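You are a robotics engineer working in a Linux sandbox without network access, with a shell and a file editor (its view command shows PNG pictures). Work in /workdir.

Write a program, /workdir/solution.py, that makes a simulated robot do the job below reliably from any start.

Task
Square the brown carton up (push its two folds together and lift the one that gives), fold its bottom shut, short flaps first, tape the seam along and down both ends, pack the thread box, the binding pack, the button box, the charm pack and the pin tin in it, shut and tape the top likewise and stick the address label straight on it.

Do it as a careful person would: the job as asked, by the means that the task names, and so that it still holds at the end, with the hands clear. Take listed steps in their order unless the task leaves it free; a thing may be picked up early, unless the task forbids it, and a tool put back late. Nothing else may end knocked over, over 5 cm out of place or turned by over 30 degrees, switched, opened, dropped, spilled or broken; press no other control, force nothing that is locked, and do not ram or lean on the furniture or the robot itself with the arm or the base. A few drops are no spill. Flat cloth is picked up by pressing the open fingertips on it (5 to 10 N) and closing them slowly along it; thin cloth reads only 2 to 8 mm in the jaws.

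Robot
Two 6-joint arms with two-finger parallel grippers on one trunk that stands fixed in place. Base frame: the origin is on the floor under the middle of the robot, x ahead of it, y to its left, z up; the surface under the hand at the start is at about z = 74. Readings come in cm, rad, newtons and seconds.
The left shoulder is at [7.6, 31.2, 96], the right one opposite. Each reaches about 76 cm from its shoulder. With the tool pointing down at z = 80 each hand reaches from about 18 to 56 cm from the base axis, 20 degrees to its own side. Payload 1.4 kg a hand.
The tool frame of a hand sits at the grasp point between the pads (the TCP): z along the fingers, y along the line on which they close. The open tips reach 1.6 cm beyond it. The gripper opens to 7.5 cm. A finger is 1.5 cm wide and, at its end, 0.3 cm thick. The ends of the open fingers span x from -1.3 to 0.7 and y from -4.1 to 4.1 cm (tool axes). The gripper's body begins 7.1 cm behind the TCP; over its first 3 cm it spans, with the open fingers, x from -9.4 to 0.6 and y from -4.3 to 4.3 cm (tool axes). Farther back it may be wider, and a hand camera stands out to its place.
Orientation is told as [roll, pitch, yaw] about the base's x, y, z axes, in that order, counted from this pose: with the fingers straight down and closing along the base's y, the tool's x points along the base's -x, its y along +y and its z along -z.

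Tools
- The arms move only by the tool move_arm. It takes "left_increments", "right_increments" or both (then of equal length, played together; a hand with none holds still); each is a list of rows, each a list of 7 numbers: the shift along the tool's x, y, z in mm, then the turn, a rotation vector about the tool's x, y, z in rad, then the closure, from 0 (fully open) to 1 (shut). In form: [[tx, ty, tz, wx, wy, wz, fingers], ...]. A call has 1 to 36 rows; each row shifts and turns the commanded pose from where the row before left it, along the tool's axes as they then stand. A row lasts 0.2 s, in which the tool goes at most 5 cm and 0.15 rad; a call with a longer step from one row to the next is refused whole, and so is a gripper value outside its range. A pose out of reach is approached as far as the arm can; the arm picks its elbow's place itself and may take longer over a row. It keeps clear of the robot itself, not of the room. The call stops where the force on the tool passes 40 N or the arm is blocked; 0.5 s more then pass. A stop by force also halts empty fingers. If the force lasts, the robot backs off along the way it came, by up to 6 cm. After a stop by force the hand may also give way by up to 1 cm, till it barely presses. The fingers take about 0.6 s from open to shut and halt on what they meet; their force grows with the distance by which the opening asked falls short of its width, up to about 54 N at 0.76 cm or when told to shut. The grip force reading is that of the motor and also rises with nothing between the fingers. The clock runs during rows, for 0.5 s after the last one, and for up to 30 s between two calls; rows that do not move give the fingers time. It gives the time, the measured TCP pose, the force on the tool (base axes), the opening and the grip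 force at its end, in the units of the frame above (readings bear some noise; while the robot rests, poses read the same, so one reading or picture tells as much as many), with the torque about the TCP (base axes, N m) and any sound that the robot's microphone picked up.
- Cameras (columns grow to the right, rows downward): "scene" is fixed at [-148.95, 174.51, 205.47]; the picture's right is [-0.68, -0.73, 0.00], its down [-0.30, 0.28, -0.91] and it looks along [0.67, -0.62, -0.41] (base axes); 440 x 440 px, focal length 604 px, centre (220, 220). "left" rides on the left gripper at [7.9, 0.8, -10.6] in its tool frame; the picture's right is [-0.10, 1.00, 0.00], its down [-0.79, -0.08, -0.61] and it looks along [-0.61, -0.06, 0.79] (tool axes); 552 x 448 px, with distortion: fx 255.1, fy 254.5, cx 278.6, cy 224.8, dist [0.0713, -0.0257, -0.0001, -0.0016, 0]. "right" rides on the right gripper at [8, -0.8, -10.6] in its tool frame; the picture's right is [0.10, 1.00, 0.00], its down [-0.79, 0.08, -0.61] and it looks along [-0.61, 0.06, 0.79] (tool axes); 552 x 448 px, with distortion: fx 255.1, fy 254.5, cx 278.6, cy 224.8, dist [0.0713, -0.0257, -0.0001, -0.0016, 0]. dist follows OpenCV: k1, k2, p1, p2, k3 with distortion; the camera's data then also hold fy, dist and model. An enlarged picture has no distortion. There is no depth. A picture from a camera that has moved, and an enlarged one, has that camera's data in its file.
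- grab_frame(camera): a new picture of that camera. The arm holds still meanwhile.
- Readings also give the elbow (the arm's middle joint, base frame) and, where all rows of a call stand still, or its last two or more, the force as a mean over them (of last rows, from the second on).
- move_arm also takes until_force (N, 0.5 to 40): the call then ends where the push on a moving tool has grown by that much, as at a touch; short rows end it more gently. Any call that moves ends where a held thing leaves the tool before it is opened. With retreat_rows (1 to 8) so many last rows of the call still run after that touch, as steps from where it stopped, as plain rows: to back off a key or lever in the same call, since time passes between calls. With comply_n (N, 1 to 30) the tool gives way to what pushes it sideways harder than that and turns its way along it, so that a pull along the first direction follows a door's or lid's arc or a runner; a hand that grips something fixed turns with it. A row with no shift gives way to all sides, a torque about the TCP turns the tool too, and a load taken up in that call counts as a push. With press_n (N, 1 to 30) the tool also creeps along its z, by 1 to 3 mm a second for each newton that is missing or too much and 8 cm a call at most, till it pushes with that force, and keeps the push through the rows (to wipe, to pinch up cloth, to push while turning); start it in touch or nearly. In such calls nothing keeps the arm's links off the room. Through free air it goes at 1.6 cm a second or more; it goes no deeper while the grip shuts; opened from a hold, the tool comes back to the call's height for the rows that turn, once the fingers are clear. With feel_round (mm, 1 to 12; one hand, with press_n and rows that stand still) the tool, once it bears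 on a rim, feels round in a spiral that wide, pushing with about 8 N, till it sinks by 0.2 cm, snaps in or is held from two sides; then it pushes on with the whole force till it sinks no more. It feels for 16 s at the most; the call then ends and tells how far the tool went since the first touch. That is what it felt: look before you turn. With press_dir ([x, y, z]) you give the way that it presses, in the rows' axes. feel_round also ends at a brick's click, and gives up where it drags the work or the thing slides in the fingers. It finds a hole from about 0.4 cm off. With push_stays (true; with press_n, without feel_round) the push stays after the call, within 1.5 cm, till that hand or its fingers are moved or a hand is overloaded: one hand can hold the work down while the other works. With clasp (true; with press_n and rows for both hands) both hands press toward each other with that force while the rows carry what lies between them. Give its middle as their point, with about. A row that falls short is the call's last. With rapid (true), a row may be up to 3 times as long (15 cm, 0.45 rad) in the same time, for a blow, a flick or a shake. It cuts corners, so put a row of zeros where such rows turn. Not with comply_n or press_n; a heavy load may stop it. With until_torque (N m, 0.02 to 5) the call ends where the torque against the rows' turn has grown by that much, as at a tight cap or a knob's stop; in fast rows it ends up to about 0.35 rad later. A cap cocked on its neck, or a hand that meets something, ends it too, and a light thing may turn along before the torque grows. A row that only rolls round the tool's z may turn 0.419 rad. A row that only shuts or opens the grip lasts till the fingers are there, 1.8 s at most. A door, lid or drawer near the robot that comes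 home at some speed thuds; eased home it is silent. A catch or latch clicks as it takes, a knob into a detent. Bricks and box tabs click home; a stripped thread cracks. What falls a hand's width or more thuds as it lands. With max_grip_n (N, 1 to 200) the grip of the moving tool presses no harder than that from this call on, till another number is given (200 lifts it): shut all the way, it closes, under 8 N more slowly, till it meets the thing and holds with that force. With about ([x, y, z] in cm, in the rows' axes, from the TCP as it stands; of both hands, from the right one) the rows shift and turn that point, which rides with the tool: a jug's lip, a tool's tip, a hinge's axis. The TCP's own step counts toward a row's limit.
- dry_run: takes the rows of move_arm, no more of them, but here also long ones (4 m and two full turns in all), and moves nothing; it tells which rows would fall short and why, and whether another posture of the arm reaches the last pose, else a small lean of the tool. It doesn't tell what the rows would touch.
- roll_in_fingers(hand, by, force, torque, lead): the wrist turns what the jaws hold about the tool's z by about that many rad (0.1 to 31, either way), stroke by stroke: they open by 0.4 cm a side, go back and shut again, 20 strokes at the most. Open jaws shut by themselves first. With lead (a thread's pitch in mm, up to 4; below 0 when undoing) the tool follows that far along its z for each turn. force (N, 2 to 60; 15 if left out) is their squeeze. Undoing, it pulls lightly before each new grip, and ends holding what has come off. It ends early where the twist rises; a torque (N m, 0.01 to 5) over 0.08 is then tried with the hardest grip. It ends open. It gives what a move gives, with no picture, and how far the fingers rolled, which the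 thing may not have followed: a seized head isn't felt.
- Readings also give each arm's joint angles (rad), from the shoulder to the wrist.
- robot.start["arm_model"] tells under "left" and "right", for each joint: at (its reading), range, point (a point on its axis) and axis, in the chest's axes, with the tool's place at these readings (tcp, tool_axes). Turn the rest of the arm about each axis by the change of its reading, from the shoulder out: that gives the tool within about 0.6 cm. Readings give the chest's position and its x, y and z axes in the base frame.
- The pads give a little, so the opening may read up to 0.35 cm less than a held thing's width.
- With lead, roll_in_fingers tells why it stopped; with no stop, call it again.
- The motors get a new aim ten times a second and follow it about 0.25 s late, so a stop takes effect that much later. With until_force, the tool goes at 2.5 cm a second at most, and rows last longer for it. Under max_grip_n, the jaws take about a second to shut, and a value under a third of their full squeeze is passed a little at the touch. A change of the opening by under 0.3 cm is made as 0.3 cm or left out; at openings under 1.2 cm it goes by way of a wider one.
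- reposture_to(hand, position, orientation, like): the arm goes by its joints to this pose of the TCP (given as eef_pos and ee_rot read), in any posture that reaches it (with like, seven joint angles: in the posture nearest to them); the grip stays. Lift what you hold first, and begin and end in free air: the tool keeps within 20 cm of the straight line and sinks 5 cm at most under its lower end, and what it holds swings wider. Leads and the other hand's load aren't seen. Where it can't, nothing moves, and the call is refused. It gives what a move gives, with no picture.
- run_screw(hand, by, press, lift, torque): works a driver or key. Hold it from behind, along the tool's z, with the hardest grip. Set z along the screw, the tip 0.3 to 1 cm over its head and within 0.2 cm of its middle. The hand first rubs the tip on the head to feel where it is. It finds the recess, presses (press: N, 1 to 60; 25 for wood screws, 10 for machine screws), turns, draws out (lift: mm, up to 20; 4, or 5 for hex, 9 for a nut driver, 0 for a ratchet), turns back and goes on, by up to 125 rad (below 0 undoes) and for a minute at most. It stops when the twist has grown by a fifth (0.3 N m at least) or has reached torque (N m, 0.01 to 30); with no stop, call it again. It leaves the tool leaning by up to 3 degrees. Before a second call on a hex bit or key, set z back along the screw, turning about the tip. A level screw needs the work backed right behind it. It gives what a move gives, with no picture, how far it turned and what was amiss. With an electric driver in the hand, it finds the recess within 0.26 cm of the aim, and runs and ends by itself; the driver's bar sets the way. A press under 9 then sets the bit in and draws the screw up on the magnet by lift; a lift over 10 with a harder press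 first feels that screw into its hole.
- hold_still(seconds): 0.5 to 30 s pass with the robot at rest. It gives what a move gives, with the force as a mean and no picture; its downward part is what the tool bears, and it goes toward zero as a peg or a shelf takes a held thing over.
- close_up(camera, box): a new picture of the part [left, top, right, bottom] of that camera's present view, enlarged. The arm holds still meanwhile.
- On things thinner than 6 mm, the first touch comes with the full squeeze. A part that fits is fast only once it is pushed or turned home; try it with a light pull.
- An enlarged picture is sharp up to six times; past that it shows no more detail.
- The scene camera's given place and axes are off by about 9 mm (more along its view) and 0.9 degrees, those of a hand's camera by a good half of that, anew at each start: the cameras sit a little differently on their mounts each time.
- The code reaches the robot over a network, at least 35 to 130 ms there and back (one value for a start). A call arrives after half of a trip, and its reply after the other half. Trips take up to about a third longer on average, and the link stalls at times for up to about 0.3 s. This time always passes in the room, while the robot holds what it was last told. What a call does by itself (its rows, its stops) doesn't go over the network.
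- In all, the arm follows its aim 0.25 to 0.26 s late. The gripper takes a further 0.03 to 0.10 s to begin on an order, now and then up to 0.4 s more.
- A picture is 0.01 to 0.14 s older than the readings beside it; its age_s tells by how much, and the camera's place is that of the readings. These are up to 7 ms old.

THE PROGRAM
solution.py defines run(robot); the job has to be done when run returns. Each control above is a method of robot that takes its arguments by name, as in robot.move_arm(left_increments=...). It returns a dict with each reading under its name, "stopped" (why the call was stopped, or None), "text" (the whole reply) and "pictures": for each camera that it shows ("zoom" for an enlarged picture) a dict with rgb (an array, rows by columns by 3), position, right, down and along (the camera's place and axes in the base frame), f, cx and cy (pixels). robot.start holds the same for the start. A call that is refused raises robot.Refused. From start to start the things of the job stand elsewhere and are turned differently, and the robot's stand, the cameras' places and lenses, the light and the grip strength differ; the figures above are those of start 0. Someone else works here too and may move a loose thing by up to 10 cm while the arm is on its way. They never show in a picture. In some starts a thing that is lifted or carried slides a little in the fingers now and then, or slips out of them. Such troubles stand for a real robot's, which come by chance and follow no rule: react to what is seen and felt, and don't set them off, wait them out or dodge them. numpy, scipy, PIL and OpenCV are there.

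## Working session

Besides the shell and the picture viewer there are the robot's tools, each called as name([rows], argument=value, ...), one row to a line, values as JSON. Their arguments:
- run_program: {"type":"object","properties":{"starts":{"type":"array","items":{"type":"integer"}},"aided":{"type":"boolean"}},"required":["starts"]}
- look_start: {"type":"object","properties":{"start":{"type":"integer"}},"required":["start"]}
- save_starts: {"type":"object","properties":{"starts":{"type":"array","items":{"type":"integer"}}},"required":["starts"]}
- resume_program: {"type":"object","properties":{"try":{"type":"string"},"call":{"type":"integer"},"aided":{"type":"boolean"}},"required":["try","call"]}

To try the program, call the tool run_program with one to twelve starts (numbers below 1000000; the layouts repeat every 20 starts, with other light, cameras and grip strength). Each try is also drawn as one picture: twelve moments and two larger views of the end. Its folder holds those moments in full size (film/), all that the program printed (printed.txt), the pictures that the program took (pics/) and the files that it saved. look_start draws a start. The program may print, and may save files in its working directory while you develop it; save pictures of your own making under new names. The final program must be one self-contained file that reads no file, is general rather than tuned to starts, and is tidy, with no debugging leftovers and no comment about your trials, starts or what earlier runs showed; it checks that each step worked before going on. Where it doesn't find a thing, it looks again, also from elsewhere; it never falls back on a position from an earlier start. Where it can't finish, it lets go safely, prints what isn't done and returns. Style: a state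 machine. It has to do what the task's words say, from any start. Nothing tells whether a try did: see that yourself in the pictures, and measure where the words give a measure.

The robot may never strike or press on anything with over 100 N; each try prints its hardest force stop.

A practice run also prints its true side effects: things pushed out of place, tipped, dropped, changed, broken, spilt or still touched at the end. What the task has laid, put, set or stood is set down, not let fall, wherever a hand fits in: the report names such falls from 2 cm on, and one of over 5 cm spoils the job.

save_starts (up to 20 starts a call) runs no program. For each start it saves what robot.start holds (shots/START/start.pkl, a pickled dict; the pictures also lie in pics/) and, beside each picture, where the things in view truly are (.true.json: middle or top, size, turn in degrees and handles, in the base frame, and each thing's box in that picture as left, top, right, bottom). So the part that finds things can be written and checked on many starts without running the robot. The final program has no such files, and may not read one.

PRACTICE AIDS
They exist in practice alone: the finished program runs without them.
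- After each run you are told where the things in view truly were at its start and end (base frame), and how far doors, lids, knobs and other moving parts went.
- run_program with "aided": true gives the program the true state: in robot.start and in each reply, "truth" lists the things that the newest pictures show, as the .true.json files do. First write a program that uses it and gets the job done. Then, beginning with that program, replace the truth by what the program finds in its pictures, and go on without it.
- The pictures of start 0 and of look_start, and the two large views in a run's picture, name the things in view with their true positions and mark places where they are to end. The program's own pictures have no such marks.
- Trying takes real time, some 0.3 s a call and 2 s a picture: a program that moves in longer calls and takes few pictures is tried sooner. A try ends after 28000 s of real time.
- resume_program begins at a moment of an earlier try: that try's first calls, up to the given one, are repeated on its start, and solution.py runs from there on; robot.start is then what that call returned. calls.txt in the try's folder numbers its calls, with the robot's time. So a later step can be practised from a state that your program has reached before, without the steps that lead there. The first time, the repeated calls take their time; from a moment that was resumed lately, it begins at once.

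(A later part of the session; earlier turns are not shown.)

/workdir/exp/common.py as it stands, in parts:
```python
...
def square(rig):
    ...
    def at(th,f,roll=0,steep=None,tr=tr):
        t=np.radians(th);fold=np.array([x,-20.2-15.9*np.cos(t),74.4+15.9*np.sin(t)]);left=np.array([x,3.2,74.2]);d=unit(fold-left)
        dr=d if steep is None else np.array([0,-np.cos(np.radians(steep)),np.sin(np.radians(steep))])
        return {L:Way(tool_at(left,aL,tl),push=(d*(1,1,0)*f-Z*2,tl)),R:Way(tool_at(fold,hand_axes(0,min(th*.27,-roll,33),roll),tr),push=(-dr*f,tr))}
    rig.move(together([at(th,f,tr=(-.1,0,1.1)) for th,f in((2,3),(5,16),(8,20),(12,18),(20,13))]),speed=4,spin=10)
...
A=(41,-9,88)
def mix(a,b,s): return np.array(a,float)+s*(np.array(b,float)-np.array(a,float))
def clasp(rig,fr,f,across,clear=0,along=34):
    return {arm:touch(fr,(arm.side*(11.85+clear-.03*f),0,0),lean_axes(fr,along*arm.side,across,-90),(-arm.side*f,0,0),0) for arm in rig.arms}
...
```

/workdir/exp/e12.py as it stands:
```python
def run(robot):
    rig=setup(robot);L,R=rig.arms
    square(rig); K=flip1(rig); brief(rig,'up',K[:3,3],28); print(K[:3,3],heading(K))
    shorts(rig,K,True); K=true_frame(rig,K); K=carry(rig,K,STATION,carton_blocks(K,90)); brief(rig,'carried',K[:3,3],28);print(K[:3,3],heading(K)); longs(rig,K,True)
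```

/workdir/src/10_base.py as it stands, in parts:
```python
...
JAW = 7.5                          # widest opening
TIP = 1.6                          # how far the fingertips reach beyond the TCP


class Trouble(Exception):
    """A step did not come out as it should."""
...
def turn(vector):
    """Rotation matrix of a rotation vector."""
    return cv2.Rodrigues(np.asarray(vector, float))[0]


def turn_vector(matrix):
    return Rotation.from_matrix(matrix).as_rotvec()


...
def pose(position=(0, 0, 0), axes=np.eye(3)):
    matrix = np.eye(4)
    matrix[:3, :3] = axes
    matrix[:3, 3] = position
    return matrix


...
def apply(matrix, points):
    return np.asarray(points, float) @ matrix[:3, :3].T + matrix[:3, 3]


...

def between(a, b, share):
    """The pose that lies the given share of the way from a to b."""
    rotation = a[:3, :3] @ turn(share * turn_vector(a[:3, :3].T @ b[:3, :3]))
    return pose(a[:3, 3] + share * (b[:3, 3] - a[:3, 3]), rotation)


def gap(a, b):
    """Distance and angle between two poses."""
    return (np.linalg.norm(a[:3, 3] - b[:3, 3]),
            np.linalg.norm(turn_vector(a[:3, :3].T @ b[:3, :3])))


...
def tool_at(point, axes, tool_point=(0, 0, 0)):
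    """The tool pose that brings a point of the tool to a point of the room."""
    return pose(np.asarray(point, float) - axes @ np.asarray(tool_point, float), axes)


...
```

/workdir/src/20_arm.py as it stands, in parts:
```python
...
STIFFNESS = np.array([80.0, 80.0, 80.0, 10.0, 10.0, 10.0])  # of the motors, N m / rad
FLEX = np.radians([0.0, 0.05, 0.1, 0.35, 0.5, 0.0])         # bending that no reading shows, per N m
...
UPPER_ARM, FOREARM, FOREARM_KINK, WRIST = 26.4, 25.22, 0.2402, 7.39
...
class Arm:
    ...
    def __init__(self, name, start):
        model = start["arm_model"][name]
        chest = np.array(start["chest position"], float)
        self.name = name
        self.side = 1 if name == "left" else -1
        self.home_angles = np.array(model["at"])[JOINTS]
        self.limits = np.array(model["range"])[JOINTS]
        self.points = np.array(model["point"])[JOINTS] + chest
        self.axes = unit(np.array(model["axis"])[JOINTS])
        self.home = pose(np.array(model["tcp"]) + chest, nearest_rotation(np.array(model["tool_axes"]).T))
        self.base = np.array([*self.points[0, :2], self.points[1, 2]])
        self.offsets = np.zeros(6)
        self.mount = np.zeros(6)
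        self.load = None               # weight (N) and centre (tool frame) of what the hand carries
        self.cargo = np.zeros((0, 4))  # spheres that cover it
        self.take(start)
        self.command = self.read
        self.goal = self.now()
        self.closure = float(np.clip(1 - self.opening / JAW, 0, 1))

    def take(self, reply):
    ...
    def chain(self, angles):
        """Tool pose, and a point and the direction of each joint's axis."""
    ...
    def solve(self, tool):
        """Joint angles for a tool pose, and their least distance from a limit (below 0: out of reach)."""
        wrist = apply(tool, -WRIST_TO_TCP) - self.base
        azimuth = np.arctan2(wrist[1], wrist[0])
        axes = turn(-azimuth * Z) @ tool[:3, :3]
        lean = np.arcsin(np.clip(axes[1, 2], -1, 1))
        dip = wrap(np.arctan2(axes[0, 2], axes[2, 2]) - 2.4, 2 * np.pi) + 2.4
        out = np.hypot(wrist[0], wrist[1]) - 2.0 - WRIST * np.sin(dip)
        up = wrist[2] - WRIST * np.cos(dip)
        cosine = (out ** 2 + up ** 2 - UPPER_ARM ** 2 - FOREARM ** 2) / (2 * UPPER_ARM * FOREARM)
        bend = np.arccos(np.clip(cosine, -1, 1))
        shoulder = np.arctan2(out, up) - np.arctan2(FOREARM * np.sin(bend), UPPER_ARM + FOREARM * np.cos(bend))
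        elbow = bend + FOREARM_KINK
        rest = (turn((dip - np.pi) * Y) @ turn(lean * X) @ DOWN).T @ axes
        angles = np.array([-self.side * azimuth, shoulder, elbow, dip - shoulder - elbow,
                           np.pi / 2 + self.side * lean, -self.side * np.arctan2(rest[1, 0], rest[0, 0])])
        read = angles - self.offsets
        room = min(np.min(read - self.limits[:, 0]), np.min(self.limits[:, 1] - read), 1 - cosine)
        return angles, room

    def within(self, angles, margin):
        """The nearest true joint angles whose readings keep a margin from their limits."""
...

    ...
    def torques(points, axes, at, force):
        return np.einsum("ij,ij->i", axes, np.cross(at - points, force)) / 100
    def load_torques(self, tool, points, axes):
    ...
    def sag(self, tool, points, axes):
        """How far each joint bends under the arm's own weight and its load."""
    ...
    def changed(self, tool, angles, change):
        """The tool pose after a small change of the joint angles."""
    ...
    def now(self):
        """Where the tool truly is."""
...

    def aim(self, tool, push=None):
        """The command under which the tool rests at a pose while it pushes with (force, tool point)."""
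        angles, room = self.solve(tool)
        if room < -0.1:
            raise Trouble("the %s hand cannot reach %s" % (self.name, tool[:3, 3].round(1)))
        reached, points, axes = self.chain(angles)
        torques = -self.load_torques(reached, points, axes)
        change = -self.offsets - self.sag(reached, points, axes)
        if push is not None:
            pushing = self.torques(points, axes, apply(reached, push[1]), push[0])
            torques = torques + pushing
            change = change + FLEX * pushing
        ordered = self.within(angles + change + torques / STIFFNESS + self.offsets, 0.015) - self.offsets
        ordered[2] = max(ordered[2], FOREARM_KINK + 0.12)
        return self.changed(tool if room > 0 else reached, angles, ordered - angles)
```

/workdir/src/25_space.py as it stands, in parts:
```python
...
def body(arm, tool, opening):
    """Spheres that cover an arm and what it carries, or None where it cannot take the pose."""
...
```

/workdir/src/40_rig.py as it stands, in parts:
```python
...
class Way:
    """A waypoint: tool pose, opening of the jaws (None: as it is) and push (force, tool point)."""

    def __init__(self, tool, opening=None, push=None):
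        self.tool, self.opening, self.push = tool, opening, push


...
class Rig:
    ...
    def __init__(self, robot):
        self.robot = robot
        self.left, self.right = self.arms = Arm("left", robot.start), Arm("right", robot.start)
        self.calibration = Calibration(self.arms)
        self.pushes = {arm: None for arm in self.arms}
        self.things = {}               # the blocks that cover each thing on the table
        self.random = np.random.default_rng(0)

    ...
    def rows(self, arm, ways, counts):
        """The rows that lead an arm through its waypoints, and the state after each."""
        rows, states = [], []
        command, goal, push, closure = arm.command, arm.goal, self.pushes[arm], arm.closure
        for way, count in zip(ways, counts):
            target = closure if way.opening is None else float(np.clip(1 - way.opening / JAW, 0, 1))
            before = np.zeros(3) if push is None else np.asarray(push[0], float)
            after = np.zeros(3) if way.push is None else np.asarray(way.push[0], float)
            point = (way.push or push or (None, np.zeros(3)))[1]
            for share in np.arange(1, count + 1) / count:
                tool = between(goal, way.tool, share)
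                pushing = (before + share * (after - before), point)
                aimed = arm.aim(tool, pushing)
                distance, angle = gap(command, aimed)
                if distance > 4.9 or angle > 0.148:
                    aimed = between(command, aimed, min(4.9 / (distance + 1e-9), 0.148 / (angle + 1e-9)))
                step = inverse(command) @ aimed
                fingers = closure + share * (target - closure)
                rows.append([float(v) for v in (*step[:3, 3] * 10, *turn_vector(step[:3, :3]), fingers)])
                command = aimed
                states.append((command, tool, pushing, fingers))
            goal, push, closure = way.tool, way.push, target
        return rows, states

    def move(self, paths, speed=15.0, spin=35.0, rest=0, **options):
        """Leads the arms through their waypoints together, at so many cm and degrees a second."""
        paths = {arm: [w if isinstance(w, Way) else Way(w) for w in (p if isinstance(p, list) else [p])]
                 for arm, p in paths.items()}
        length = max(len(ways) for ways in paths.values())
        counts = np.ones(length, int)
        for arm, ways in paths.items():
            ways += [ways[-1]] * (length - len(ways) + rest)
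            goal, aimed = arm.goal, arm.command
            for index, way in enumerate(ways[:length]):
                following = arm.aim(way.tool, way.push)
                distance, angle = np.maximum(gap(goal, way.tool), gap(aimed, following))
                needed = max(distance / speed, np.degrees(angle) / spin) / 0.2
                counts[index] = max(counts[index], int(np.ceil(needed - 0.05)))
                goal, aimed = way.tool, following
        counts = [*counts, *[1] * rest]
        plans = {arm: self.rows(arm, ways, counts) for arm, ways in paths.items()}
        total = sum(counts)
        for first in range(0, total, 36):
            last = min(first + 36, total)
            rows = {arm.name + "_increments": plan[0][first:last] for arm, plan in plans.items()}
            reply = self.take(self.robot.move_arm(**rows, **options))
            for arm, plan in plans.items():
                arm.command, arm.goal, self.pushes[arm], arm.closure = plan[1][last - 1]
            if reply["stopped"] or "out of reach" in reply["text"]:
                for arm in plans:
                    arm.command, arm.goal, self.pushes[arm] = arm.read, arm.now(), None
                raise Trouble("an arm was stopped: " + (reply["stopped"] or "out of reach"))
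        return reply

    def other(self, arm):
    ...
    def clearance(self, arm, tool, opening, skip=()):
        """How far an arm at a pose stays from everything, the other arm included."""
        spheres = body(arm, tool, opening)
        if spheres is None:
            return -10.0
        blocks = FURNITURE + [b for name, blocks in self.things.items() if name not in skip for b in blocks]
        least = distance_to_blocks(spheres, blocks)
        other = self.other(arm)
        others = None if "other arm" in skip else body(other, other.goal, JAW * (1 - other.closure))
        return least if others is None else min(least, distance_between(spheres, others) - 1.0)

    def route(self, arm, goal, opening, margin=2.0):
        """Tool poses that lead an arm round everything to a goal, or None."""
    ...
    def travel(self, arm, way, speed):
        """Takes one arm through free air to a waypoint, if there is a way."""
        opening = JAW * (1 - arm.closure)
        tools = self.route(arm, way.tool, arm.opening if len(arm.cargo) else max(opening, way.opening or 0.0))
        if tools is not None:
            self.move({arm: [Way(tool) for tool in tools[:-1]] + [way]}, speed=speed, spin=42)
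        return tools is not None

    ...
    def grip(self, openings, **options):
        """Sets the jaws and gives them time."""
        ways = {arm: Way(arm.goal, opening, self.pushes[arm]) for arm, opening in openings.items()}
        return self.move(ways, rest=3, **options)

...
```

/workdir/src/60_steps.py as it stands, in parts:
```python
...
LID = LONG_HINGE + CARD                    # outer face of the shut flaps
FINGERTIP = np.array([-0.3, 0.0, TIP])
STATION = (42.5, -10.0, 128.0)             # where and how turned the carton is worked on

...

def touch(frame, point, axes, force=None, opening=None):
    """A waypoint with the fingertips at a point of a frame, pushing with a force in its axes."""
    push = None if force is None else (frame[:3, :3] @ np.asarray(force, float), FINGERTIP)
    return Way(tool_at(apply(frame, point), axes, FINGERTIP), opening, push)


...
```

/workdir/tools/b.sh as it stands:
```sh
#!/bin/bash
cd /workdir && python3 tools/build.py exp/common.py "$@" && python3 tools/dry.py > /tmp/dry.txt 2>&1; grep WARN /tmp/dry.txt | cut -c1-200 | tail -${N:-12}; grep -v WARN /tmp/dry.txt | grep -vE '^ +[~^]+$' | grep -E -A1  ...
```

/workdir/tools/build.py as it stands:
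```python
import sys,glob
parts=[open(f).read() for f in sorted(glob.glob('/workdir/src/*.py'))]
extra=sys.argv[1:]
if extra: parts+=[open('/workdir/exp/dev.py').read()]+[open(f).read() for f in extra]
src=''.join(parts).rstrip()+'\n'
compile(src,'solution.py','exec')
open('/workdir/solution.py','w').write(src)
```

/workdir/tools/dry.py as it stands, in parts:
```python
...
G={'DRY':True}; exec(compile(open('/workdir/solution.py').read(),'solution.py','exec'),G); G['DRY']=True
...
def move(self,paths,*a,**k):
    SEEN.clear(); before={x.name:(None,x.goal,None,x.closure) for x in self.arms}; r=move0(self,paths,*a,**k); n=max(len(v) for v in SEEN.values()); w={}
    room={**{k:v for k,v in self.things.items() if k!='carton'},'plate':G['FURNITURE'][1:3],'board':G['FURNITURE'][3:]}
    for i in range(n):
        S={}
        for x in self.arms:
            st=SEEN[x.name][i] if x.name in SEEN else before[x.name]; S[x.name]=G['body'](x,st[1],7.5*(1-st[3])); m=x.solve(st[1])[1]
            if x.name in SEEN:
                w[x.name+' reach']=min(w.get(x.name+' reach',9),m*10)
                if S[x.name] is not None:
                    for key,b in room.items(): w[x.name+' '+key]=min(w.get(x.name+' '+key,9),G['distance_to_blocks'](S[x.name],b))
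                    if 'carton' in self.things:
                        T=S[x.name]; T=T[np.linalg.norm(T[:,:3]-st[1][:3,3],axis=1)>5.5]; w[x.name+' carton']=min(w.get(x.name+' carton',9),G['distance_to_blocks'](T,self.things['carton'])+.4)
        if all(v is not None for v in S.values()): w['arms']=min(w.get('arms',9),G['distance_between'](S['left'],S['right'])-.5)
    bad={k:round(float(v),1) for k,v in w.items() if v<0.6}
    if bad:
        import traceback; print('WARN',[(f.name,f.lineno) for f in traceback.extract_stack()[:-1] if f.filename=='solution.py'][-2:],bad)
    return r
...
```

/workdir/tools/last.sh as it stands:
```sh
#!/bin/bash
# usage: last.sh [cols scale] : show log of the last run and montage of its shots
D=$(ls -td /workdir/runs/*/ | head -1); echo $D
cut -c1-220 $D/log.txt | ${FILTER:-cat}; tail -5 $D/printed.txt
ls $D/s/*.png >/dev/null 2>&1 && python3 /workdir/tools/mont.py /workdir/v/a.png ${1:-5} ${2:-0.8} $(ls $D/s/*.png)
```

```bash
cd /workdir && python - <<'EOF'
p='src/20_arm.py'; s=open(p).read()
s=s.replace('''        self.points = np.array(model["point"])''','''        self.limits[2, 0] = FOREARM_KINK + 0.12    # short of a straight elbow
        self.points = np.array(model["point"])''')
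s=s.replace('''np.min(self.limits[:, 1] - read), 1 - cosine)
        return angles, room''','''np.min(self.limits[:, 1] - read))
        return angles, room - max(cosine - 1, 0)''')
s=s.replace('''        ordered[2] = max(ordered[2], FOREARM_KINK + 0.12)
        return self.changed(tool if room > 0 else reached, angles''','''        return self.changed(tool, angles''')
open(p,'w').write(s)
EOF
tools/b.sh exp/e12.py
```

```text
WARN [('run', 888), ('square', 815)] {'left items': -0.0}
WARN [('run', 888), ('square', 820)] {'left items': -0.0}
WARN [('run', 888), ('square', 821)] {'left items': -0.0}
WARN [('run', 889), ('longs', 877)] {'arms': 0.1}
dry ok, t=157
```

run_program(starts=[16], aided=true)

```text
start 16: the program crashed; ended at 139 s after 60 calls; force stops 0; side effects: none; picture: runs/026_start16/film.png
truly, at the start (base frame, cm): brown carton middle [39.5, -8.5, 74.2], turned -90.0 degrees; thread box middle [56.0, 25.0, 76.1], turned -90.0 degrees; brown carton inside top [35.0, -8.5, 82.3], turned -90.0 degrees; binding pack middle [47.0, 25.0, 75.6], turned -90.0 degrees; button box middle [38.0, 26.0, 75.9], turned -90.0 degrees; charm pack middle [53.0, 14.3, 75.8], turned -90.0 degrees; pin tin middle [41.0, 14.5, 75.7], turned -90.0 degrees; address label middle [59.9, -31.0, 81.5], turned -90.0 degrees; brown carton front bottom flap middle [30.4, -8.5, 74.2], turned to 0.0 degrees (shut 90.0, open 0.0); brown carton left bottom flap middle [30.8, -5.0, 74.8], turned to 0.0 degrees (shut 90.0, open 0.0); brown carton left wall middle [39.5, -5.0, 74.8], turned to 2.0 degrees (shut 90.0, open 0.0); brown carton back bottom flap middle [30.4, -24.5, 75.1], turned to 0.0 degrees (shut 90.0, open 0.0); order board middle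 [47.0, 20.5, 74.3], turned -90.0 degrees; brown carton back wall middle [39.5, -24.5, 75.1], turned to 178.0 degrees (shut 90.0, open 0.0); brown carton right bottom flap middle [30.8, -28.0, 74.5], turned to -0.0 degrees (shut 90.0, open 0.0); brown carton right wall middle [39.5, -28.0, 74.5], turned to 2.0 degrees (shut 90.0, open 0.0)
truly, at the end (base frame, cm): brown carton middle [35.9, -15.0, 87.1], turned -55.0 degrees; thread box middle [56.0, 25.0, 76.1], turned -90.0 degrees; brown carton inside top [42.6, -10.3, 91.6], turned -55.0 degrees; binding pack middle [47.0, 25.0, 75.6], turned -90.0 degrees; button box middle [38.0, 26.0, 75.9], turned -90.0 degrees; charm pack middle [53.0, 14.3, 75.8], turned -90.0 degrees; pin tin middle [41.0, 14.5, 75.7], turned -90.0 degrees; address label middle [59.9, -31.0, 81.5], turned -90.0 degrees; brown carton left wall middle [35.7, -0.5, 87.1], turned to 92.1 degrees (shut 90.0, open 0.0); brown carton left bottom flap middle [38.1, -3.7, 92.0], turned to 87.6 degrees (shut 90.0, open 0.0); brown carton left top flap middle [35.7, -0.5, 78.4], turned to -0.0 degrees (shut 90.0, open 0.0); brown carton front bottom flap middle [35.9, -15.1, 96.3], turned to -1.4 degrees (shut 90.0, open 0.0); brown carton back wall middle [48.9, -5.0, 87.1], turned to 87.9 degrees (shut 90.0, open 0.0); brown carton back bottom flap middle [49.0, -5.0, 96.3], turned to -1.4 degrees (shut 90.0, open 0.0); brown carton front top flap middle [36.0, -15.0, 78.0], turned to 0.4 degrees (shut 90.0, open 0.0); brown carton back top flap middle [48.9, -5.1, 78.0], turned to 1.2 degrees (shut 90.0, open 0.0)
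truly, parts that move: brown carton front bottom flap turns from 90 (shut) to 0 (open) degrees: 0 at the start, -4.2 to 0.1 on the way, -1.4 at the end; brown carton left bottom flap turns from 90 (shut) to 0 (open) degrees: 0 at the start, 0 to 144.2 on the way, 87.6 at the end; brown carton left wall turns from 90 (shut) to 0 (open) degrees: 2 at the start, 2 to 93.4 on the way, 92.1 at the end; brown carton back bottom flap turns from 90 (shut) to 0 (open) degrees: 0 at the start, -2.2 to 0 on the way, -1.4 at the end; brown carton back wall turns from 90 (shut) to 0 (open) degrees: 178 at the start, 45 to 178 on the way, 87.9 at the end; brown carton right bottom flap turns from 90 (shut) to 0 (open) degrees: -0 at the start, -0 to 144.3 on the way, 87.6 at the end; brown carton right wall turns from 90 (shut) to 0 (open) degrees: 2 at the start, 2 to 135 on the way, 92.1 at the end; brown carton right top flap turns from 90 (shut) to 0 (open) degrees: -0 at the start, -0 to -0 on the way, -0 at the end
Traceback (most recent call last):
  File "solution.py", line 889, in run
    shorts(rig,K,True); K=true_frame(rig,K); K=carry(rig,K,STATION,carton_blocks(K,90)); brief(rig,'carried',K[:3,3],28);print(K[:3,3],heading(K)); longs(rig,K,True)
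                                                                                                                                                    ~~~~~^^^^^^^^^^^^
  File "solution.py", line 875, in longs
    rig.things['carton']=carton_blocks(K,85); rig.go(at(0,6.3,2,0)); rig.things.pop('carton')
                                              ~~~~~~^^^^^^^^^^^^^^^
  File "solution.py", line 655, in go
    raise Trouble("no free way for the %s hand" % next(iter(waiting)).name)
<run_path>.Trouble: no free way for the left hand
```

```bash
cd /workdir && FILTER="tail -9" tools/last.sh 5 0.7
```

```text
/workdir/runs/026_start16/
[46 t=82.8] sh90: carton [30.2, -6.3, 87.1] yaw -79.0 tilt 90; bbf=-1 bw=92 fbf=-1 lbf=96 ltf=0 lw=87 rbf=87 rw=87 |l e[-0.2  0.7 -0.5] F[0. 1. 4.] o0.0 |r e[-0.   0.5  0. ] F[-2.  0.  4.] o0.0
[49 t=85.3] sh135: carton [30.2, -6.3, 87.1] yaw -79.0 tilt 90; fbf=-1 ftf=2 lbf=142 ltf=0 lw=86 rbf=142 rtf=0 rw=86 |l e[-0.1  1.2 -0.2] F[ 3. -3.  4.] o0.0 |r e[ 0.  -0.2 -0.3] F[-1.  4.  2.] o0.0
[51 t=106.0] held: carton [30.2, -6.4, 87.1] yaw -79.0 tilt 90; fbf=-1 ftf=2 lbf=144 ltf=0 lw=86 rbf=144 rtf=0 rw=86 |l e[-0.1  1.2 -0.2] F[ 3. -3.  4.] o0.0 |r e[ 0.  -0.2 -0.3] F[-1.  4.  2.] o0.0
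[53 t=108.4] shorts: carton [30.2, -6.5, 87.1] yaw -79.0 tilt 90; bbf=-1 bw=92 fbf=-1 lbf=87 lw=87 rbf=87 rtf=0 rw=87 |l e[-0.1  0.1 -0.2] F[ 3. -2.  1.] o0.0 |r e[ 0.2  0.  -0.4] F[ 0. -0.  0.] o0.0
[58 t=126.7] carried: carton [35.9, -15.0, 87.1] yaw -55.0 tilt 90; bw=87 fbf=-1 lbf=87 ltf=0 lw=92 rbf=87 rtf=0 rw=92 |l e[-0.2 -0.  -0.3] F[-1.  3. -1.] o0.0 |r e[-0.  -0.1 -0. ] F[-2.  1. -1.] o0.0
[ 42.6  -10.31  87.06] 125.00000000000001
   no way left from ({'feeder': 34.4, 'items': 15.1, 'gun': 40.7, 'carton': 2.1, 'room': 3.6}, 24.6) to unreachable
   no way left from ({'feeder': 34.4, 'items': 15.1, 'gun': 40.7, 'carton': 2.1, 'room': 3.6}, 5.8) to unreachable
   no way left from ({'feeder': 34.4, 'items': 15.1, 'gun': 40.7, 'carton': 2.1, 'room': 3.6}, 28.5) to unreachable
    rig.things['carton']=carton_blocks(K,85); rig.go(at(0,6.3,2,0)); rig.things.pop('carton')
                                              ~~~~~~^^^^^^^^^^^^^^^
  File "solution.py", line 655, in go
    raise Trouble("no free way for the %s hand" % next(iter(waiting)).name)
<run_path>.Trouble: no free way for the left hand
```

View /workdir/v/a.png

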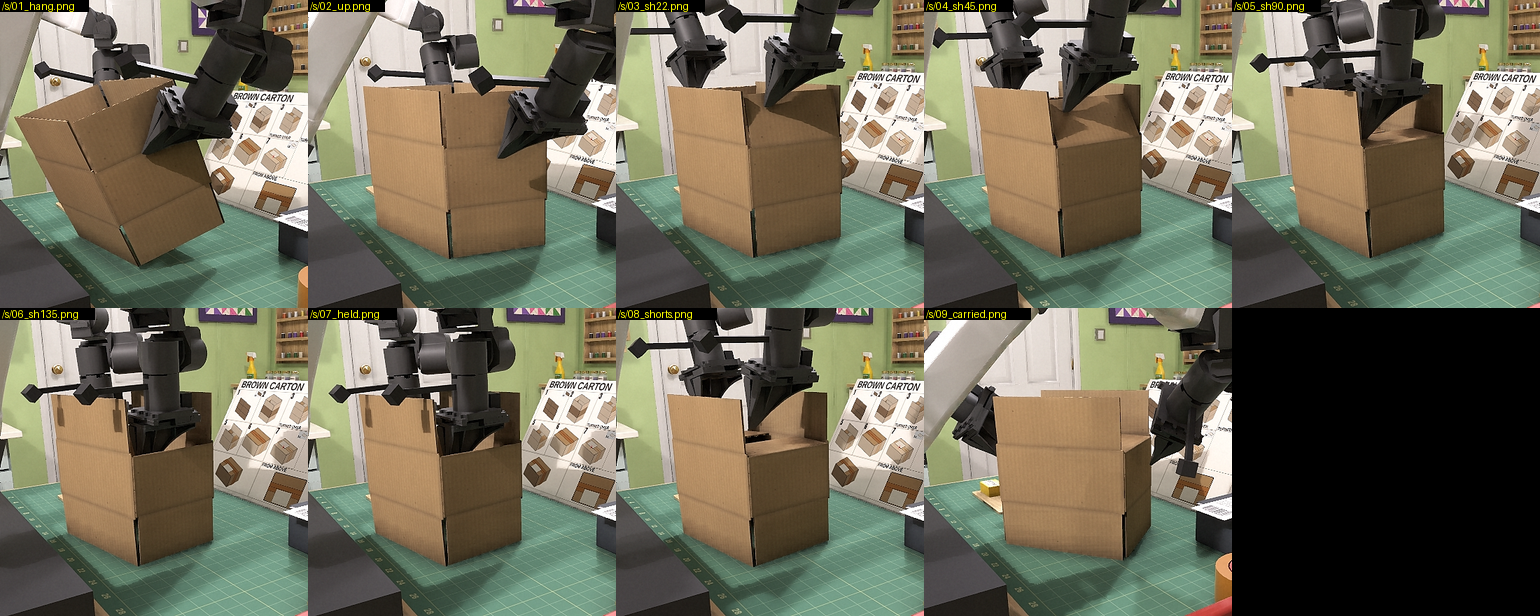

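```bash
cd /workdir && python - <<'EOF'
p='src/10_base.py'; s=open(p).read()
s=s.replace('''TIP = 1.6                          # how far the fingertips reach beyond the TCP
''','''TIP = 1.6                          # how far the fingertips reach beyond the TCP
FINGERTIP = np.array([-0.3, 0.0, TIP])
''')
s=s.replace('''def between(a, b, share):
    """The pose that lies the given share of the way from a to b."""
    rotation = a[:3, :3] @ turn(share * turn_vector(a[:3, :3].T @ b[:3, :3]))
    return pose(a[:3, 3] + share * (b[:3, 3] - a[:3, 3]), rotation)
''','''def mix(a, b, share):
    return np.asarray(a, float) * (1 - share) + np.asarray(b, float) * share


def between(a, b, share, point=(0, 0, 0)):
    """The pose that lies a share of the way from a to b, if one of its points goes straight."""
    rotation = a[:3, :3] @ turn(share * turn_vector(a[:3, :3].T @ b[:3, :3]))
    return tool_at(mix(apply(a, point), apply(b, point), share), rotation, point)
''')
open(p,'w').write(s)

p='src/20_arm.py'; s=open(p).read()
i=s.index('    def aim(')
s=s[:i]+'''    def eased(self, tool, point, margin=0.06):
        """A pose turned about one of its points as little as keeps the joints a margin from their limits."""
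        at = apply(tool, point)
        for _ in range(8):
            angles = self.solve(tool)[0]
            excess = self.within(angles, margin) - angles
            bound = np.abs(excess) > 2e-3
            if not bound.any():
                break
            _, points, axes = self.chain(angles)
            rates = np.linalg.pinv(np.c_[np.cross(axes, at - points) / 30, axes].T, 0.01)[bound, 3:]
            step = np.linalg.lstsq(rates, excess[bound], rcond=0.05)[0]
            tool = tool_at(at, turn(step / max(1, np.linalg.norm(step) / 0.08)) @ tool[:3, :3], point)
        return tool

    def aim(self, tool, force, point):
        """The command under which the tool rests at a pose while one of its points pushes with a force."""
        tool = self.eased(tool, point)
        angles, room = self.solve(tool)
        if room < 0:
            raise Trouble("the %s hand cannot reach %s" % (self.name, tool[:3, 3].round(1)))
        reached, points, axes = self.chain(angles)
        pushing = self.torques(points, axes, apply(reached, point), force)
        change = (pushing - self.load_torques(reached, points, axes)) / STIFFNESS
        change += FLEX * pushing - self.sag(reached, points, axes)
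        return self.changed(tool, angles, self.within(angles + change, 0.015) - self.offsets - angles)

'''
s=s.replace('''        self.goal = self.now()
''','''        self.goal = self.now()
        self.push = np.zeros(3)
''')
open(p,'w').write(s)

p='src/40_rig.py'; s=open(p).read()
s=s.replace('''    """A waypoint: tool pose, opening of the jaws (None: as it is) and push (force, tool point)."""

    def __init__(self, tool, opening=None, push=None):
        self.tool, self.opening, self.push = tool, opening, push
''','''    """A waypoint: tool pose, opening of the jaws (None: as it is), and the push of the tool's working point."""

    def __init__(self, tool, opening=None, push=(0, 0, 0), point=FINGERTIP):
        self.tool, self.opening, self.push, self.point = tool, opening, np.asarray(push, float), point
''')
s=s.replace("        self.pushes = {arm: None for arm in self.arms}\n","")
s=s.replace("arm.command, arm.goal, self.pushes[arm], arm.closure\n","arm.command, arm.goal, arm.push, arm.closure\n")
i=s.index("            before = np.zeros(3) if push"); j=s.index("                distance, angle = gap(command, aimed)")
s=s[:i]+'''            for share in np.arange(1, count + 1) / count:
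                tool, pushing = between(goal, way.tool, share, way.point), mix(push, way.push, share)
                aimed = arm.aim(tool, pushing, way.point)
'''+s[j:]
s=s.replace("arm.aim(way.tool, way.push)","arm.aim(way.tool, way.push, way.point)")
s=s.replace("self.pushes[arm], arm.closure = plan","arm.push, arm.closure = plan")
s=s.replace("arm.command, arm.goal, self.pushes[arm] = arm.read, arm.now(), None","arm.command, arm.goal, arm.push = arm.read, arm.now(), np.zeros(3)")
s=s.replace("Way(arm.goal, opening, self.pushes[arm])","Way(arm.goal, opening, arm.push, arm.point)")
s=s.replace('''                arm.command, arm.goal, arm.push, arm.closure = plan[1][last - 1]
''','''                arm.command, arm.goal, arm.push, arm.closure = plan[1][last - 1]
                arm.point = paths[arm][-1].point
''')
s=s.replace('''        tools = self.route(arm, way.tool, arm.opening''','''        arm.goal = arm.eased(arm.goal, arm.point)
        tools = self.route(arm, arm.eased(way.tool, way.point),
                           arm.opening''')
s=s.replace('''        others = None if "other arm" in skip else body(other, other.goal, JAW * (1 - other.closure))''','''        others = body(other, other.eased(other.goal, other.point), JAW * (1 - other.closure))''')
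open(p,'w').write(s)
p='src/20_arm.py'; s=open(p).read()
s=s.replace("        self.push = np.zeros(3)\n","        self.push, self.point = np.zeros(3), FINGERTIP\n")
open(p,'w').write(s)

p='src/60_steps.py'; s=open(p).read()
s=s.replace("FINGERTIP = np.array([-0.3, 0.0, TIP])\n","")
s=s.replace('''def touch(frame, point, axes, force=None, opening=None):''','''def touch(frame, point, axes, force=(0, 0, 0), opening=None):''')
s=s.replace('''    push = None if force is None else (frame[:3, :3] @ np.asarray(force, float), FINGERTIP)
    return Way(tool_at(apply(frame, point), axes, FINGERTIP), opening, push)''','''    return Way(tool_at(apply(frame, point), axes, FINGERTIP), opening, frame[:3, :3] @ force)''')
open(p,'w').write(s)

p='exp/common.py'; s=open(p).read()
s=s.replace("push=(d*(1,1,0)*f-Z*2,tl))","push=d*(1,1,0)*f-Z*2,point=tl)").replace("push=(-dr*f,tr))","push=-dr*f,point=tr)")
s=s.replace("def mix(a,b,s): return np.array(a,float)+s*(np.array(b,float)-np.array(a,float))\n","")
open(p,'w').write(s)
p='tools/dry.py'; s=open(p).read()
s=s.replace("S[x.name]=G['body'](x,st[1],7.5*(1-st[3])); m=x.solve(st[1])[1]","E=x.eased(st[1],x.point); S[x.name]=G['body'](x,E,7.5*(1-st[3])); m=(6-np.degrees(G['gap'](E,st[1])[1]))/10")
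s=s.replace("w[x.name+' reach']=min(w.get(x.name+' reach',9),m*10)","w[x.name+' eased6']=min(w.get(x.name+' eased6',9),m*10)")
open(p,'w').write(s)
EOF
tools/b.sh exp/e12.py
```

```text
WARN [('run', 901), ('square', 829)] {'left items': -0.0}
WARN [('run', 901), ('square', 834)] {'left items': -0.0}
WARN [('run', 901), ('square', 835)] {'left items': -0.0}
WARN [('run', 902), ('longs', 890)] {'arms': 0.1}
dry ok, t=157
```

run_program(starts=[16], aided=true)

```text
start 16: the program crashed; ended at 169 s after 73 calls; force stops 0; side effects: kit carton back bottom is still touched; kit carton front bottom is still touched; picture: runs/027_start16/film.png
truly, at the start (base frame, cm): brown carton middle [39.5, -8.5, 74.2], turned -90.0 degrees; thread box middle [56.0, 25.0, 76.1], turned -90.0 degrees; brown carton inside top [35.0, -8.5, 82.3], turned -90.0 degrees; binding pack middle [47.0, 25.0, 75.6], turned -90.0 degrees; button box middle [38.0, 26.0, 75.9], turned -90.0 degrees; charm pack middle [53.0, 14.3, 75.8], turned -90.0 degrees; pin tin middle [41.0, 14.5, 75.7], turned -90.0 degrees; address label middle [59.9, -31.0, 81.5], turned -90.0 degrees; brown carton front bottom flap middle [30.4, -8.5, 74.2], turned to 0.0 degrees (shut 90.0, open 0.0); brown carton left bottom flap middle [30.8, -5.0, 74.8], turned to 0.0 degrees (shut 90.0, open 0.0); brown carton left wall middle [39.5, -5.0, 74.8], turned to 2.0 degrees (shut 90.0, open 0.0); brown carton back bottom flap middle [30.4, -24.5, 75.1], turned to 0.0 degrees (shut 90.0, open 0.0); order board middle [47.0, 20.5, 74.3], turned -90.0 degrees; brown carton back wall middle [39.5, -24.5, 75.1], turned to 178.0 degrees (shut 90.0, open 0.0); brown carton right bottom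 flap middle [30.8, -28.0, 74.5], turned to -0.0 degrees (shut 90.0, open 0.0); brown carton right wall middle [39.5, -28.0, 74.5], turned to 2.0 degrees (shut 90.0, open 0.0)
truly, at the end (base frame, cm): brown carton middle [42.1, -15.0, 87.1], turned -32.0 degrees; thread box middle [56.0, 25.0, 76.1], turned -90.0 degrees; brown carton inside top [46.4, -8.0, 91.6], turned -32.0 degrees; binding pack middle [47.0, 25.0, 75.6], turned -90.0 degrees; button box middle [38.0, 26.0, 75.9], turned -90.0 degrees; charm pack middle [53.0, 14.3, 75.8], turned -90.0 degrees; pin tin middle [41.0, 14.5, 75.7], turned -90.0 degrees; address label middle [59.9, -31.0, 81.5], turned -90.0 degrees; brown carton left bottom flap middle [40.2, -4.3, 91.9], turned to 88.5 degrees (shut 90.0, open 0.0); brown carton front bottom flap middle [43.0, -13.5, 95.9], turned to 25.5 degrees (shut 90.0, open 0.0); brown carton left wall middle [36.8, -2.0, 87.1], turned to 87.6 degrees (shut 90.0, open 0.0); brown carton back bottom flap middle [49.2, -4.8, 93.1], turned to 77.8 degrees (shut 90.0, open 0.0); brown carton back wall middle [51.3, -1.5, 87.1], turned to 92.4 degrees (shut 90.0, open 0.0); brown carton front top flap middle [42.1, -14.9, 78.0], turned to 1.4 degrees (shut 90.0, open 0.0); brown carton left top flap middle [36.8, -2.0, 78.4], turned to -0.0 degrees (shut 90.0, open 0.0); brown carton back top flap middle [51.3, -1.6, 78.0], turned to 1.5 degrees (shut 90.0, open 0.0)
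truly, parts that move: brown carton front bottom flap turns from 90 (shut) to 0 (open) degrees: 0 at the start, -2.7 to 30.5 on the way, 25.5 at the end; brown carton left bottom flap turns from 90 (shut) to 0 (open) degrees: 0 at the start, 0 to 145.1 on the way, 88.5 at the end; brown carton left wall turns from 90 (shut) to 0 (open) degrees: 2 at the start, 2 to 94.2 on the way, 87.6 at the end; brown carton back bottom flap turns from 90 (shut) to 0 (open) degrees: 0 at the start, -2 to 90.3 on the way, 77.8 at the end; brown carton back wall turns from 90 (shut) to 0 (open) degrees: 178 at the start, 45 to 178 on the way, 92.4 at the end; brown carton right bottom flap turns from 90 (shut) to 0 (open) degrees: -0 at the start, -0 to 143.1 on the way, 89.4 at the end; brown carton right wall turns from 90 (shut) to 0 (open) degrees: 2 at the start, 2 to 135 on the way, 91.8 at the end; brown carton right top flap turns from 90 (shut) to 0 (open) degrees: -0 at the start, -0 to -0 on the way, -0 at the end
Traceback (most recent call last):
  File "solution.py", line 902, in run
    shorts(rig,K,True); K=true_frame(rig,K); K=carry(rig,K,STATION,carton_blocks(K,90)); brief(rig,'carried',K[:3,3],28);print(K[:3,3],heading(K)); longs(rig,K,True)
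                                                                                                                                                    ~~~~~^^^^^^^^^^^^
  File "solution.py", line 895, in longs
    rig.move({L:[touch(K,(6.5,-3+k*3,LID+k*.4),ax,(0,0,-8),5.7*k) for k in(.2,.4,.6,.8,1)]+[touch(K,(6.5,0,LID),lean_axes(K,40,0,180),(0,0,-18),5.7)]},speed=2.5)
    ~~~~~~~~^^^^^^^^^^^^^^^^^^^^^^^^^^^^^^^^^^^^^^^^^^^^^^^^^^^^^^^^^^^^^^^^^^^^^^^^^^^^^^^^^^^^^^^^^^^^^^^^^^^^^^^^^^^^^^^^^^^^^^^^^^^^^^^^^^^^^^^^^^^^^^^^^^^^^
  File "solution.py", line 591, in move
    raise Trouble("an arm was stopped: " + (reply["stopped"] or "out of reach"))
<run_path>.Trouble: an arm was stopped: stopped in row 27 (left hand): the arm was blocked (hand on something outside); the commanded pose is now the measured one
```

```bash
cd /workdir && FILTER="tail -9" tools/last.sh 5 0.7; D=$(ls -td /workdir/runs/*/ | head -1); python3 tools/mont.py v/a.png 4 0.8 $(ls $D/s/*.png | tail -8)
```

```text
/workdir/runs/027_start16/
[51 t=106.0] held: carton [30.8, -8.3, 87.1] yaw -85.0 tilt 90; fbf=-1 ftf=1 lbf=145 ltf=0 lw=87 rbf=143 rtf=0 rw=87 |l e[-0.2  0.9 -0.4] F[-3. -0.  0.] o0.0 |r e[ 0.  -0.4 -0.4] F[-2.  3.  2.] o0.0
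[53 t=108.4] shorts: carton [30.8, -8.3, 87.1] yaw -85.0 tilt 90; bbf=-1 bw=92 fbf=-1 lbf=89 lw=87 rbf=88 rtf=0 rw=87 |l e[-0.2  0.1 -0.1] F[-0.  1. -2.] o0.0 |r e[ 0.1  0.  -0.4] F[-1.  0. -1.] o0.0
[58 t=128.1] carried: carton [36.0, -15.2, 87.1] yaw -54.0 tilt 90; bw=88 fbf=-1 lbf=87 ltf=0 lw=91 rbf=86 rtf=0 rw=91 |l e[-0.2 -0.   0. ] F[-0.  0. -2.] o0.0 |r e[-0.1 -0.1 -0.1] F[-7.  2. -1.] o0.0
[ 42.61 -10.39  87.11] 126.0
[66 t=153.5] lo45: carton [37.0, -15.1, 87.1] yaw -49.0 tilt 90; bbf=43 bw=90 fbf=15 ftf=0 lbf=87 ltf=0 lw=89 rbf=87 |l e[ 1.   0.7 -0.2] F[7. 4. 4.] o0.0 |r e[-2.3 -1.4 -1.8] F[-11.  -6.   1.] o0.0
[68 t=155.1] lo68: carton [39.8, -15.3, 87.1] yaw -42.0 tilt 90; bbf=78 bw=88 fbf=22 ftf=0 lbf=89 ltf=0 lw=91 rbf=88 |l e[ 1.3  0.9 -0.6] F[7. 1. 5.] o0.0 |r e[-2.1 -1.4 -1. ] F[-8. -4.  5.] o0.0
[70 t=156.6] lo92: carton [41.9, -15.0, 87.1] yaw -34.0 tilt 90; bbf=90 bw=87 fbf=30 ftf=0 lbf=90 ltf=0 lw=92 rbf=90 |l e[0.7 1.  0.5] F[-1.  2. 13.] o0.0 |r e[-1.6 -0.1  0.2] F[-7. -0.  7.] o0.0
[72 t=162.3] held: carton [41.9, -15.0, 87.1] yaw -34.0 tilt 90; bbf=90 bw=87 fbf=30 ftf=0 lbf=90 ltf=0 lw=92 rbf=90 |l e[0.7 1.  0.5] F[-1.  2. 13.] o0.0 |r e[-1.6 -0.1  0.2] F[-7. -0.  7.] o0.0
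   ! 73 stopped in row 27 (left hand): the arm was blocked (hand on something outside); the commanded pose is now the measured one
    rig.move({L:[touch(K,(6.5,-3+k*3,LID+k*.4),ax,(0,0,-8),5.7*k) for k in(.2,.4,.6,.8,1)]+[touch(K,(6.5,0,LID),lean_axes(K,40,0,180),(0,0,-18),5.7)]},speed=2.5)
    ~~~~~~~~^^^^^^^^^^^^^^^^^^^^^^^^^^^^^^^^^^^^^^^^^^^^^^^^^^^^^^^^^^^^^^^^^^^^^^^^^^^^^^^^^^^^^^^^^^^^^^^^^^^^^^^^^^^^^^^^^^^^^^^^^^^^^^^^^^^^^^^^^^^^^^^^^^^^^
  File "solution.py", line 591, in move
    raise Trouble("an arm was stopped: " + (reply["stopped"] or "out of reach"))
<run_path>.Trouble: an arm was stopped: stopped in row 27 (left hand): the arm was blocked (hand on something outside); the commanded pose is now the measured one
```

View /workdir/v/a.png

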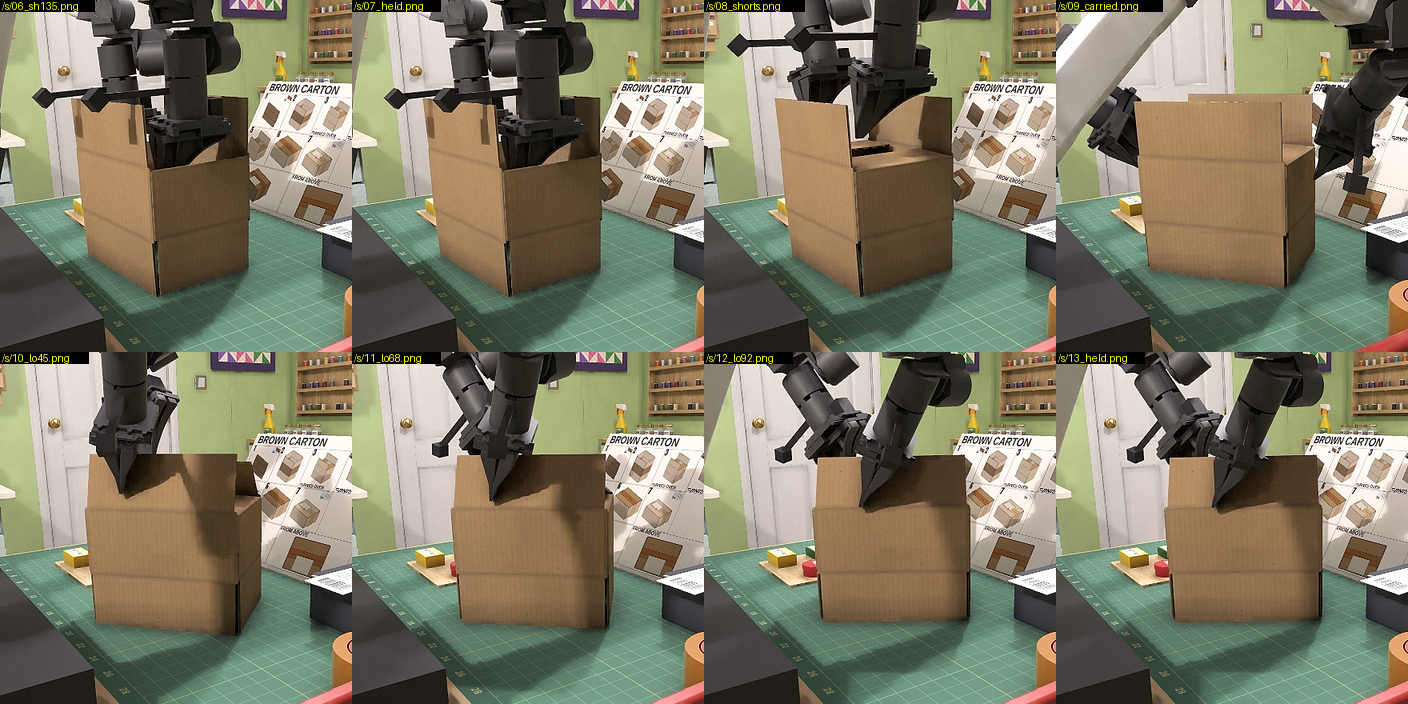

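```bash
cd /workdir
cat tools/clear.py tools/lib.py; ls runs | head -30; ls runs/0{12,13}*/ runs/0{12,13}*/h 2>/dev/null
```

```text
exec(open('/workdir/tools/lib.py').read())
_S=start(16); L,R=Arm('left',_S),Arm('right',_S)
def seg(a,b,r,n): return np.c_[np.linspace(a,b,n),np.full(n,r)]
def hand_spheres(side,opening,tips=False):
    S=[]
    for sg in(-1,1):
        o=opening/2
        for f in ([0.0,0.15] if tips else [])+[0.3,0.5,0.75,1.0]:
            z=1.6-8.7*f; th=0.3+1.6*f
            for x in np.linspace(0.6,-1.3-7.0*f,2+int(3*f)): S.append((x-np.sign(x)*.15,sg*(o+th-.3),z,.3))
    for x in(-8,-4.4,-.8):
        for y in(-3,0,3): S.append((x,y,-8.5,1.45))
    S=np.array(S)
    return np.vstack([S,seg((-4.4,0,-12),(-4.4,0,-17),3.3,3),seg((-1,0,-13),(8,.8*side,-10.6),.6,4),[(8,.8*side,-10.6,1.8)]])
def spheres(arm,tool,opening=0,tips=False):
    q,m=arm.solve(tool); _,P,A=arm.chain(q); H=hand_spheres(arm.side,opening,tips); H=np.c_[apply(tool,H[:,:3]),H[:,3]]
    yaw=apply(tool,-WRIST_TO_TCP); dip=q[1]+q[2]+q[3]; az=-arm.side*q[0]; e=np.array([np.cos(az),np.sin(az),0]); d=e*np.sin(dip)+Z*np.cos(dip); n=-e*np.cos(dip)+Z*np.sin(dip)
    sh=arm.base+2*e; el=sh+UPPER_ARM*(e*np.sin(q[1])+Z*np.cos(q[1])); wp=yaw-WRIST*d
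    return np.vstack([H,seg(yaw+4*n,yaw+6.5*n,3.2,2),seg(wp,wp+4*n+3*d,3.4,2),seg(el,wp,3.6,8),seg(sh,el,4,7)]),m
GUN=np.vstack([seg((-14.3,-1.75,.7),(-3,-1.75,.7),1.2,7),seg((-14.3,-1.75,-.7),(-3,-1.75,-.7),1.2,7)]+[[(3.6+4.4*np.cos(a),.9+4.4*np.sin(a),z,1) for a in np.arange(0,6.28,.5)] for z in(-1.9,1.9)]+[seg((-4,-2.7,-2.6),(11,-4.6,-2.6),.4,8),seg((14.15,-5.05,-1.7),(14.15,-5.05,1.7),1.2,3),seg((13,-2.6,-2.5),(13,-2.6,2.5),.05,3)])
def gun_spheres(g): return np.c_[apply(g,GUN[:,:3]),GUN[:,3]]
def box(c,size,A=np.eye(3)): return (pose(c,A),np.array(size)/2)
def flap(K,out,up,angle,hinge_h,half,length):
    a=np.radians(angle); d=up*np.cos(a)-out*np.sin(a); h=out*half+up*hinge_h; t=np.cross(out,up)
    return (K@pose(h+4*d,np.array([d,t,np.cross(d,t)]).T),np.array([4,length/2,.175]))
def carton(K,short=(0,0),long=(0,0),under=0):
    B=[(K@pose(s*11.675*X),np.array([.175,8.35,5.05])) for s in(-1,1)]+[(K@pose(s*8.175*Y),np.array([11.85,.175,5.05])) for s in(-1,1)]
    B+=[flap(K,s*X,Z,a,4.7,11.675,15.6) for s,a in zip((-1,1),short) if a is not None]+[flap(K,s*Y,Z,a,5.1,8.175,22.8) for s,a in zip((-1,1),long) if a is not None]
    return B+[flap(K,s*X,-Z,under,4.7,11.675,15.6) for s in(-1,1)]+[flap(K,s*Y,-Z,under,5.1,8.175,22.8) for s in(-1,1)]
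ROOM={'table':box((63,0,64),(80,200,20)),'plate':box((2,0,87.5),(26,76,9)),'pole':box((0,0,130),(10,10,80)),'feeder':box((62.5,-31,77.75),(14,14,7.5)),'board':box((76,0,90),(20,44,32)),'items':box((47,20.5,75.9),(24,24,3.8))}
def dist(S,boxes):
    best=1e9
    for T,h in boxes:
        d=np.abs((S[:,:3]-T[:3,3])@T[:3,:3])-h; v=np.linalg.norm(np.maximum(d,0),axis=1)+np.minimum(d.max(1),0)-S[:,3]; best=min(best,v.min())
    return best
def apart(A,B): return (np.linalg.norm(A[:,None,:3]-B[None,:,:3],axis=2)-A[:,None,3]-B[None,:,3]).min()
def room(S,skip=()): return dist(S[:-7],[b for k,b in ROOM.items() if k not in skip])
def search(score,lo,hi,n=400,rounds=4,seed=0):
    rng=np.random.default_rng(seed); lo,hi=np.array(lo,float),np.array(hi,float); P=rng.uniform(lo,hi,(n,len(lo))); V=np.array([score(p) for p in P])
    for k in range(rounds):
        top=P[np.argsort(-V)[:8]]; Q=np.clip(top[rng.integers(0,8,n//4)]+rng.normal(size=(n//4,len(lo)))*(hi-lo)*.08/(k+1),lo,hi); P=np.vstack([P,Q]); V=np.r_[V,[score(p) for p in Q]]
    return V.max(),P[V.argmax()]
def gun_at(roller,t,phi):
    p=np.radians(phi); gx=-t*np.cos(p)-Z*np.sin(p); gy=-t*np.sin(p)+Z*np.cos(p)
    return tool_at(roller,np.array([gx,gy,np.cross(gx,gy)]).T,(14.15,-5.05,0))
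TIPP=(-.3,0,1.6)
import glob,pickle,sys,os,time,json
for _f in sorted(glob.glob('/workdir/src/*.py')): exec(compile(open(_f).read(),_f,'exec'))
np.set_printoptions(precision=2,suppress=True,linewidth=220)
def start(s): return pickle.load(open(f'/workdir/shots/{s}/start.pkl','rb'))
def loadview(f):
    v=View.__new__(View); v.__dict__.update(pickle.load(open(f,'rb'))); return v
def ortho(v,x0,x1,y0,y1,z,res=30,grid=1):
    xs=np.arange(x0,x1,1/res); ys=np.arange(y1,y0,-1/res); P=np.stack([*np.meshgrid(xs,ys),np.full((len(ys),len(xs)),z)],-1)
    uv=v.project(P).astype(np.float32); im=cv2.remap(v.rgb,uv[...,0],uv[...,1],cv2.INTER_CUBIC)[...,::-1].copy()
    for x in np.arange(np.ceil(x0),x1,grid):
        cv2.putText(im,'%g'%x,(int((x-x0)*res)-8,12),0,.35,(0,255,255))
        for y in np.arange(np.ceil(y0),y1,grid): cv2.circle(im,(int(round((x-x0)*res)),int(round((y1-y)*res))),1,(0,255,255),-1)
    for y in np.arange(np.ceil(y0),y1,grid): cv2.putText(im,'%g'%y,(0,int((y1-y)*res)+4),0,.35,(0,255,255))
    return im
def lastrun(): return max(glob.glob('/workdir/runs/*/'),key=os.path.getmtime)
def probe(arm,tool,op=0,blocks=()):
    q,m=arm.solve(tool); S=body(arm,tool,op)
    return f'{arm.name[0]} q{q} m{m:.2f}'+('' if S is None else f' furn {distance_to_blocks(S,FURNITURE):.1f}'+''.join(f' {distance_to_blocks(S,b):.1f}' for b in blocks))
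002_start16
003_start1
003_start12
003_start13
004_start16
005_start0
005_start16
005_start4
006_start12
007_start16
008_start16
009_start16
010_start16
011_start16
012_start16
013_start16
014_start19
015_start19
016_start16
017_start16
018_start16
019_start16
020_start16
021_start16
022_start16
023_start16
024_start16
025_start16
026_start16
027_start16
runs/012_start16/:
calls.txt
film
film.png
h
k
log.txt
pics
printed.txt
s
solution.py

runs/012_start16/h:
01_front.png
01_front_z.png
02_all.png
02_all_z.png
03_handle.png
03_handle_z.png
07_held.png
09_rolled.png

runs/013_start16/:
calls.txt
film
film.png
log.txt
pics
printed.txt
s
solution.py
```

```bash
cd /workdir && python3 tools/mont.py v/a.png 3 0.9 runs/012_start16/h/01_front_z.png runs/012_start16/h/02_all_z.png runs/012_start16/h/03_handle_z.png runs/012_start16/h/07_held.png $(ls runs/012_start16/s/*rolled*) $(ls runs/012_start16/s/*up*)
```

```text
(no output)
```

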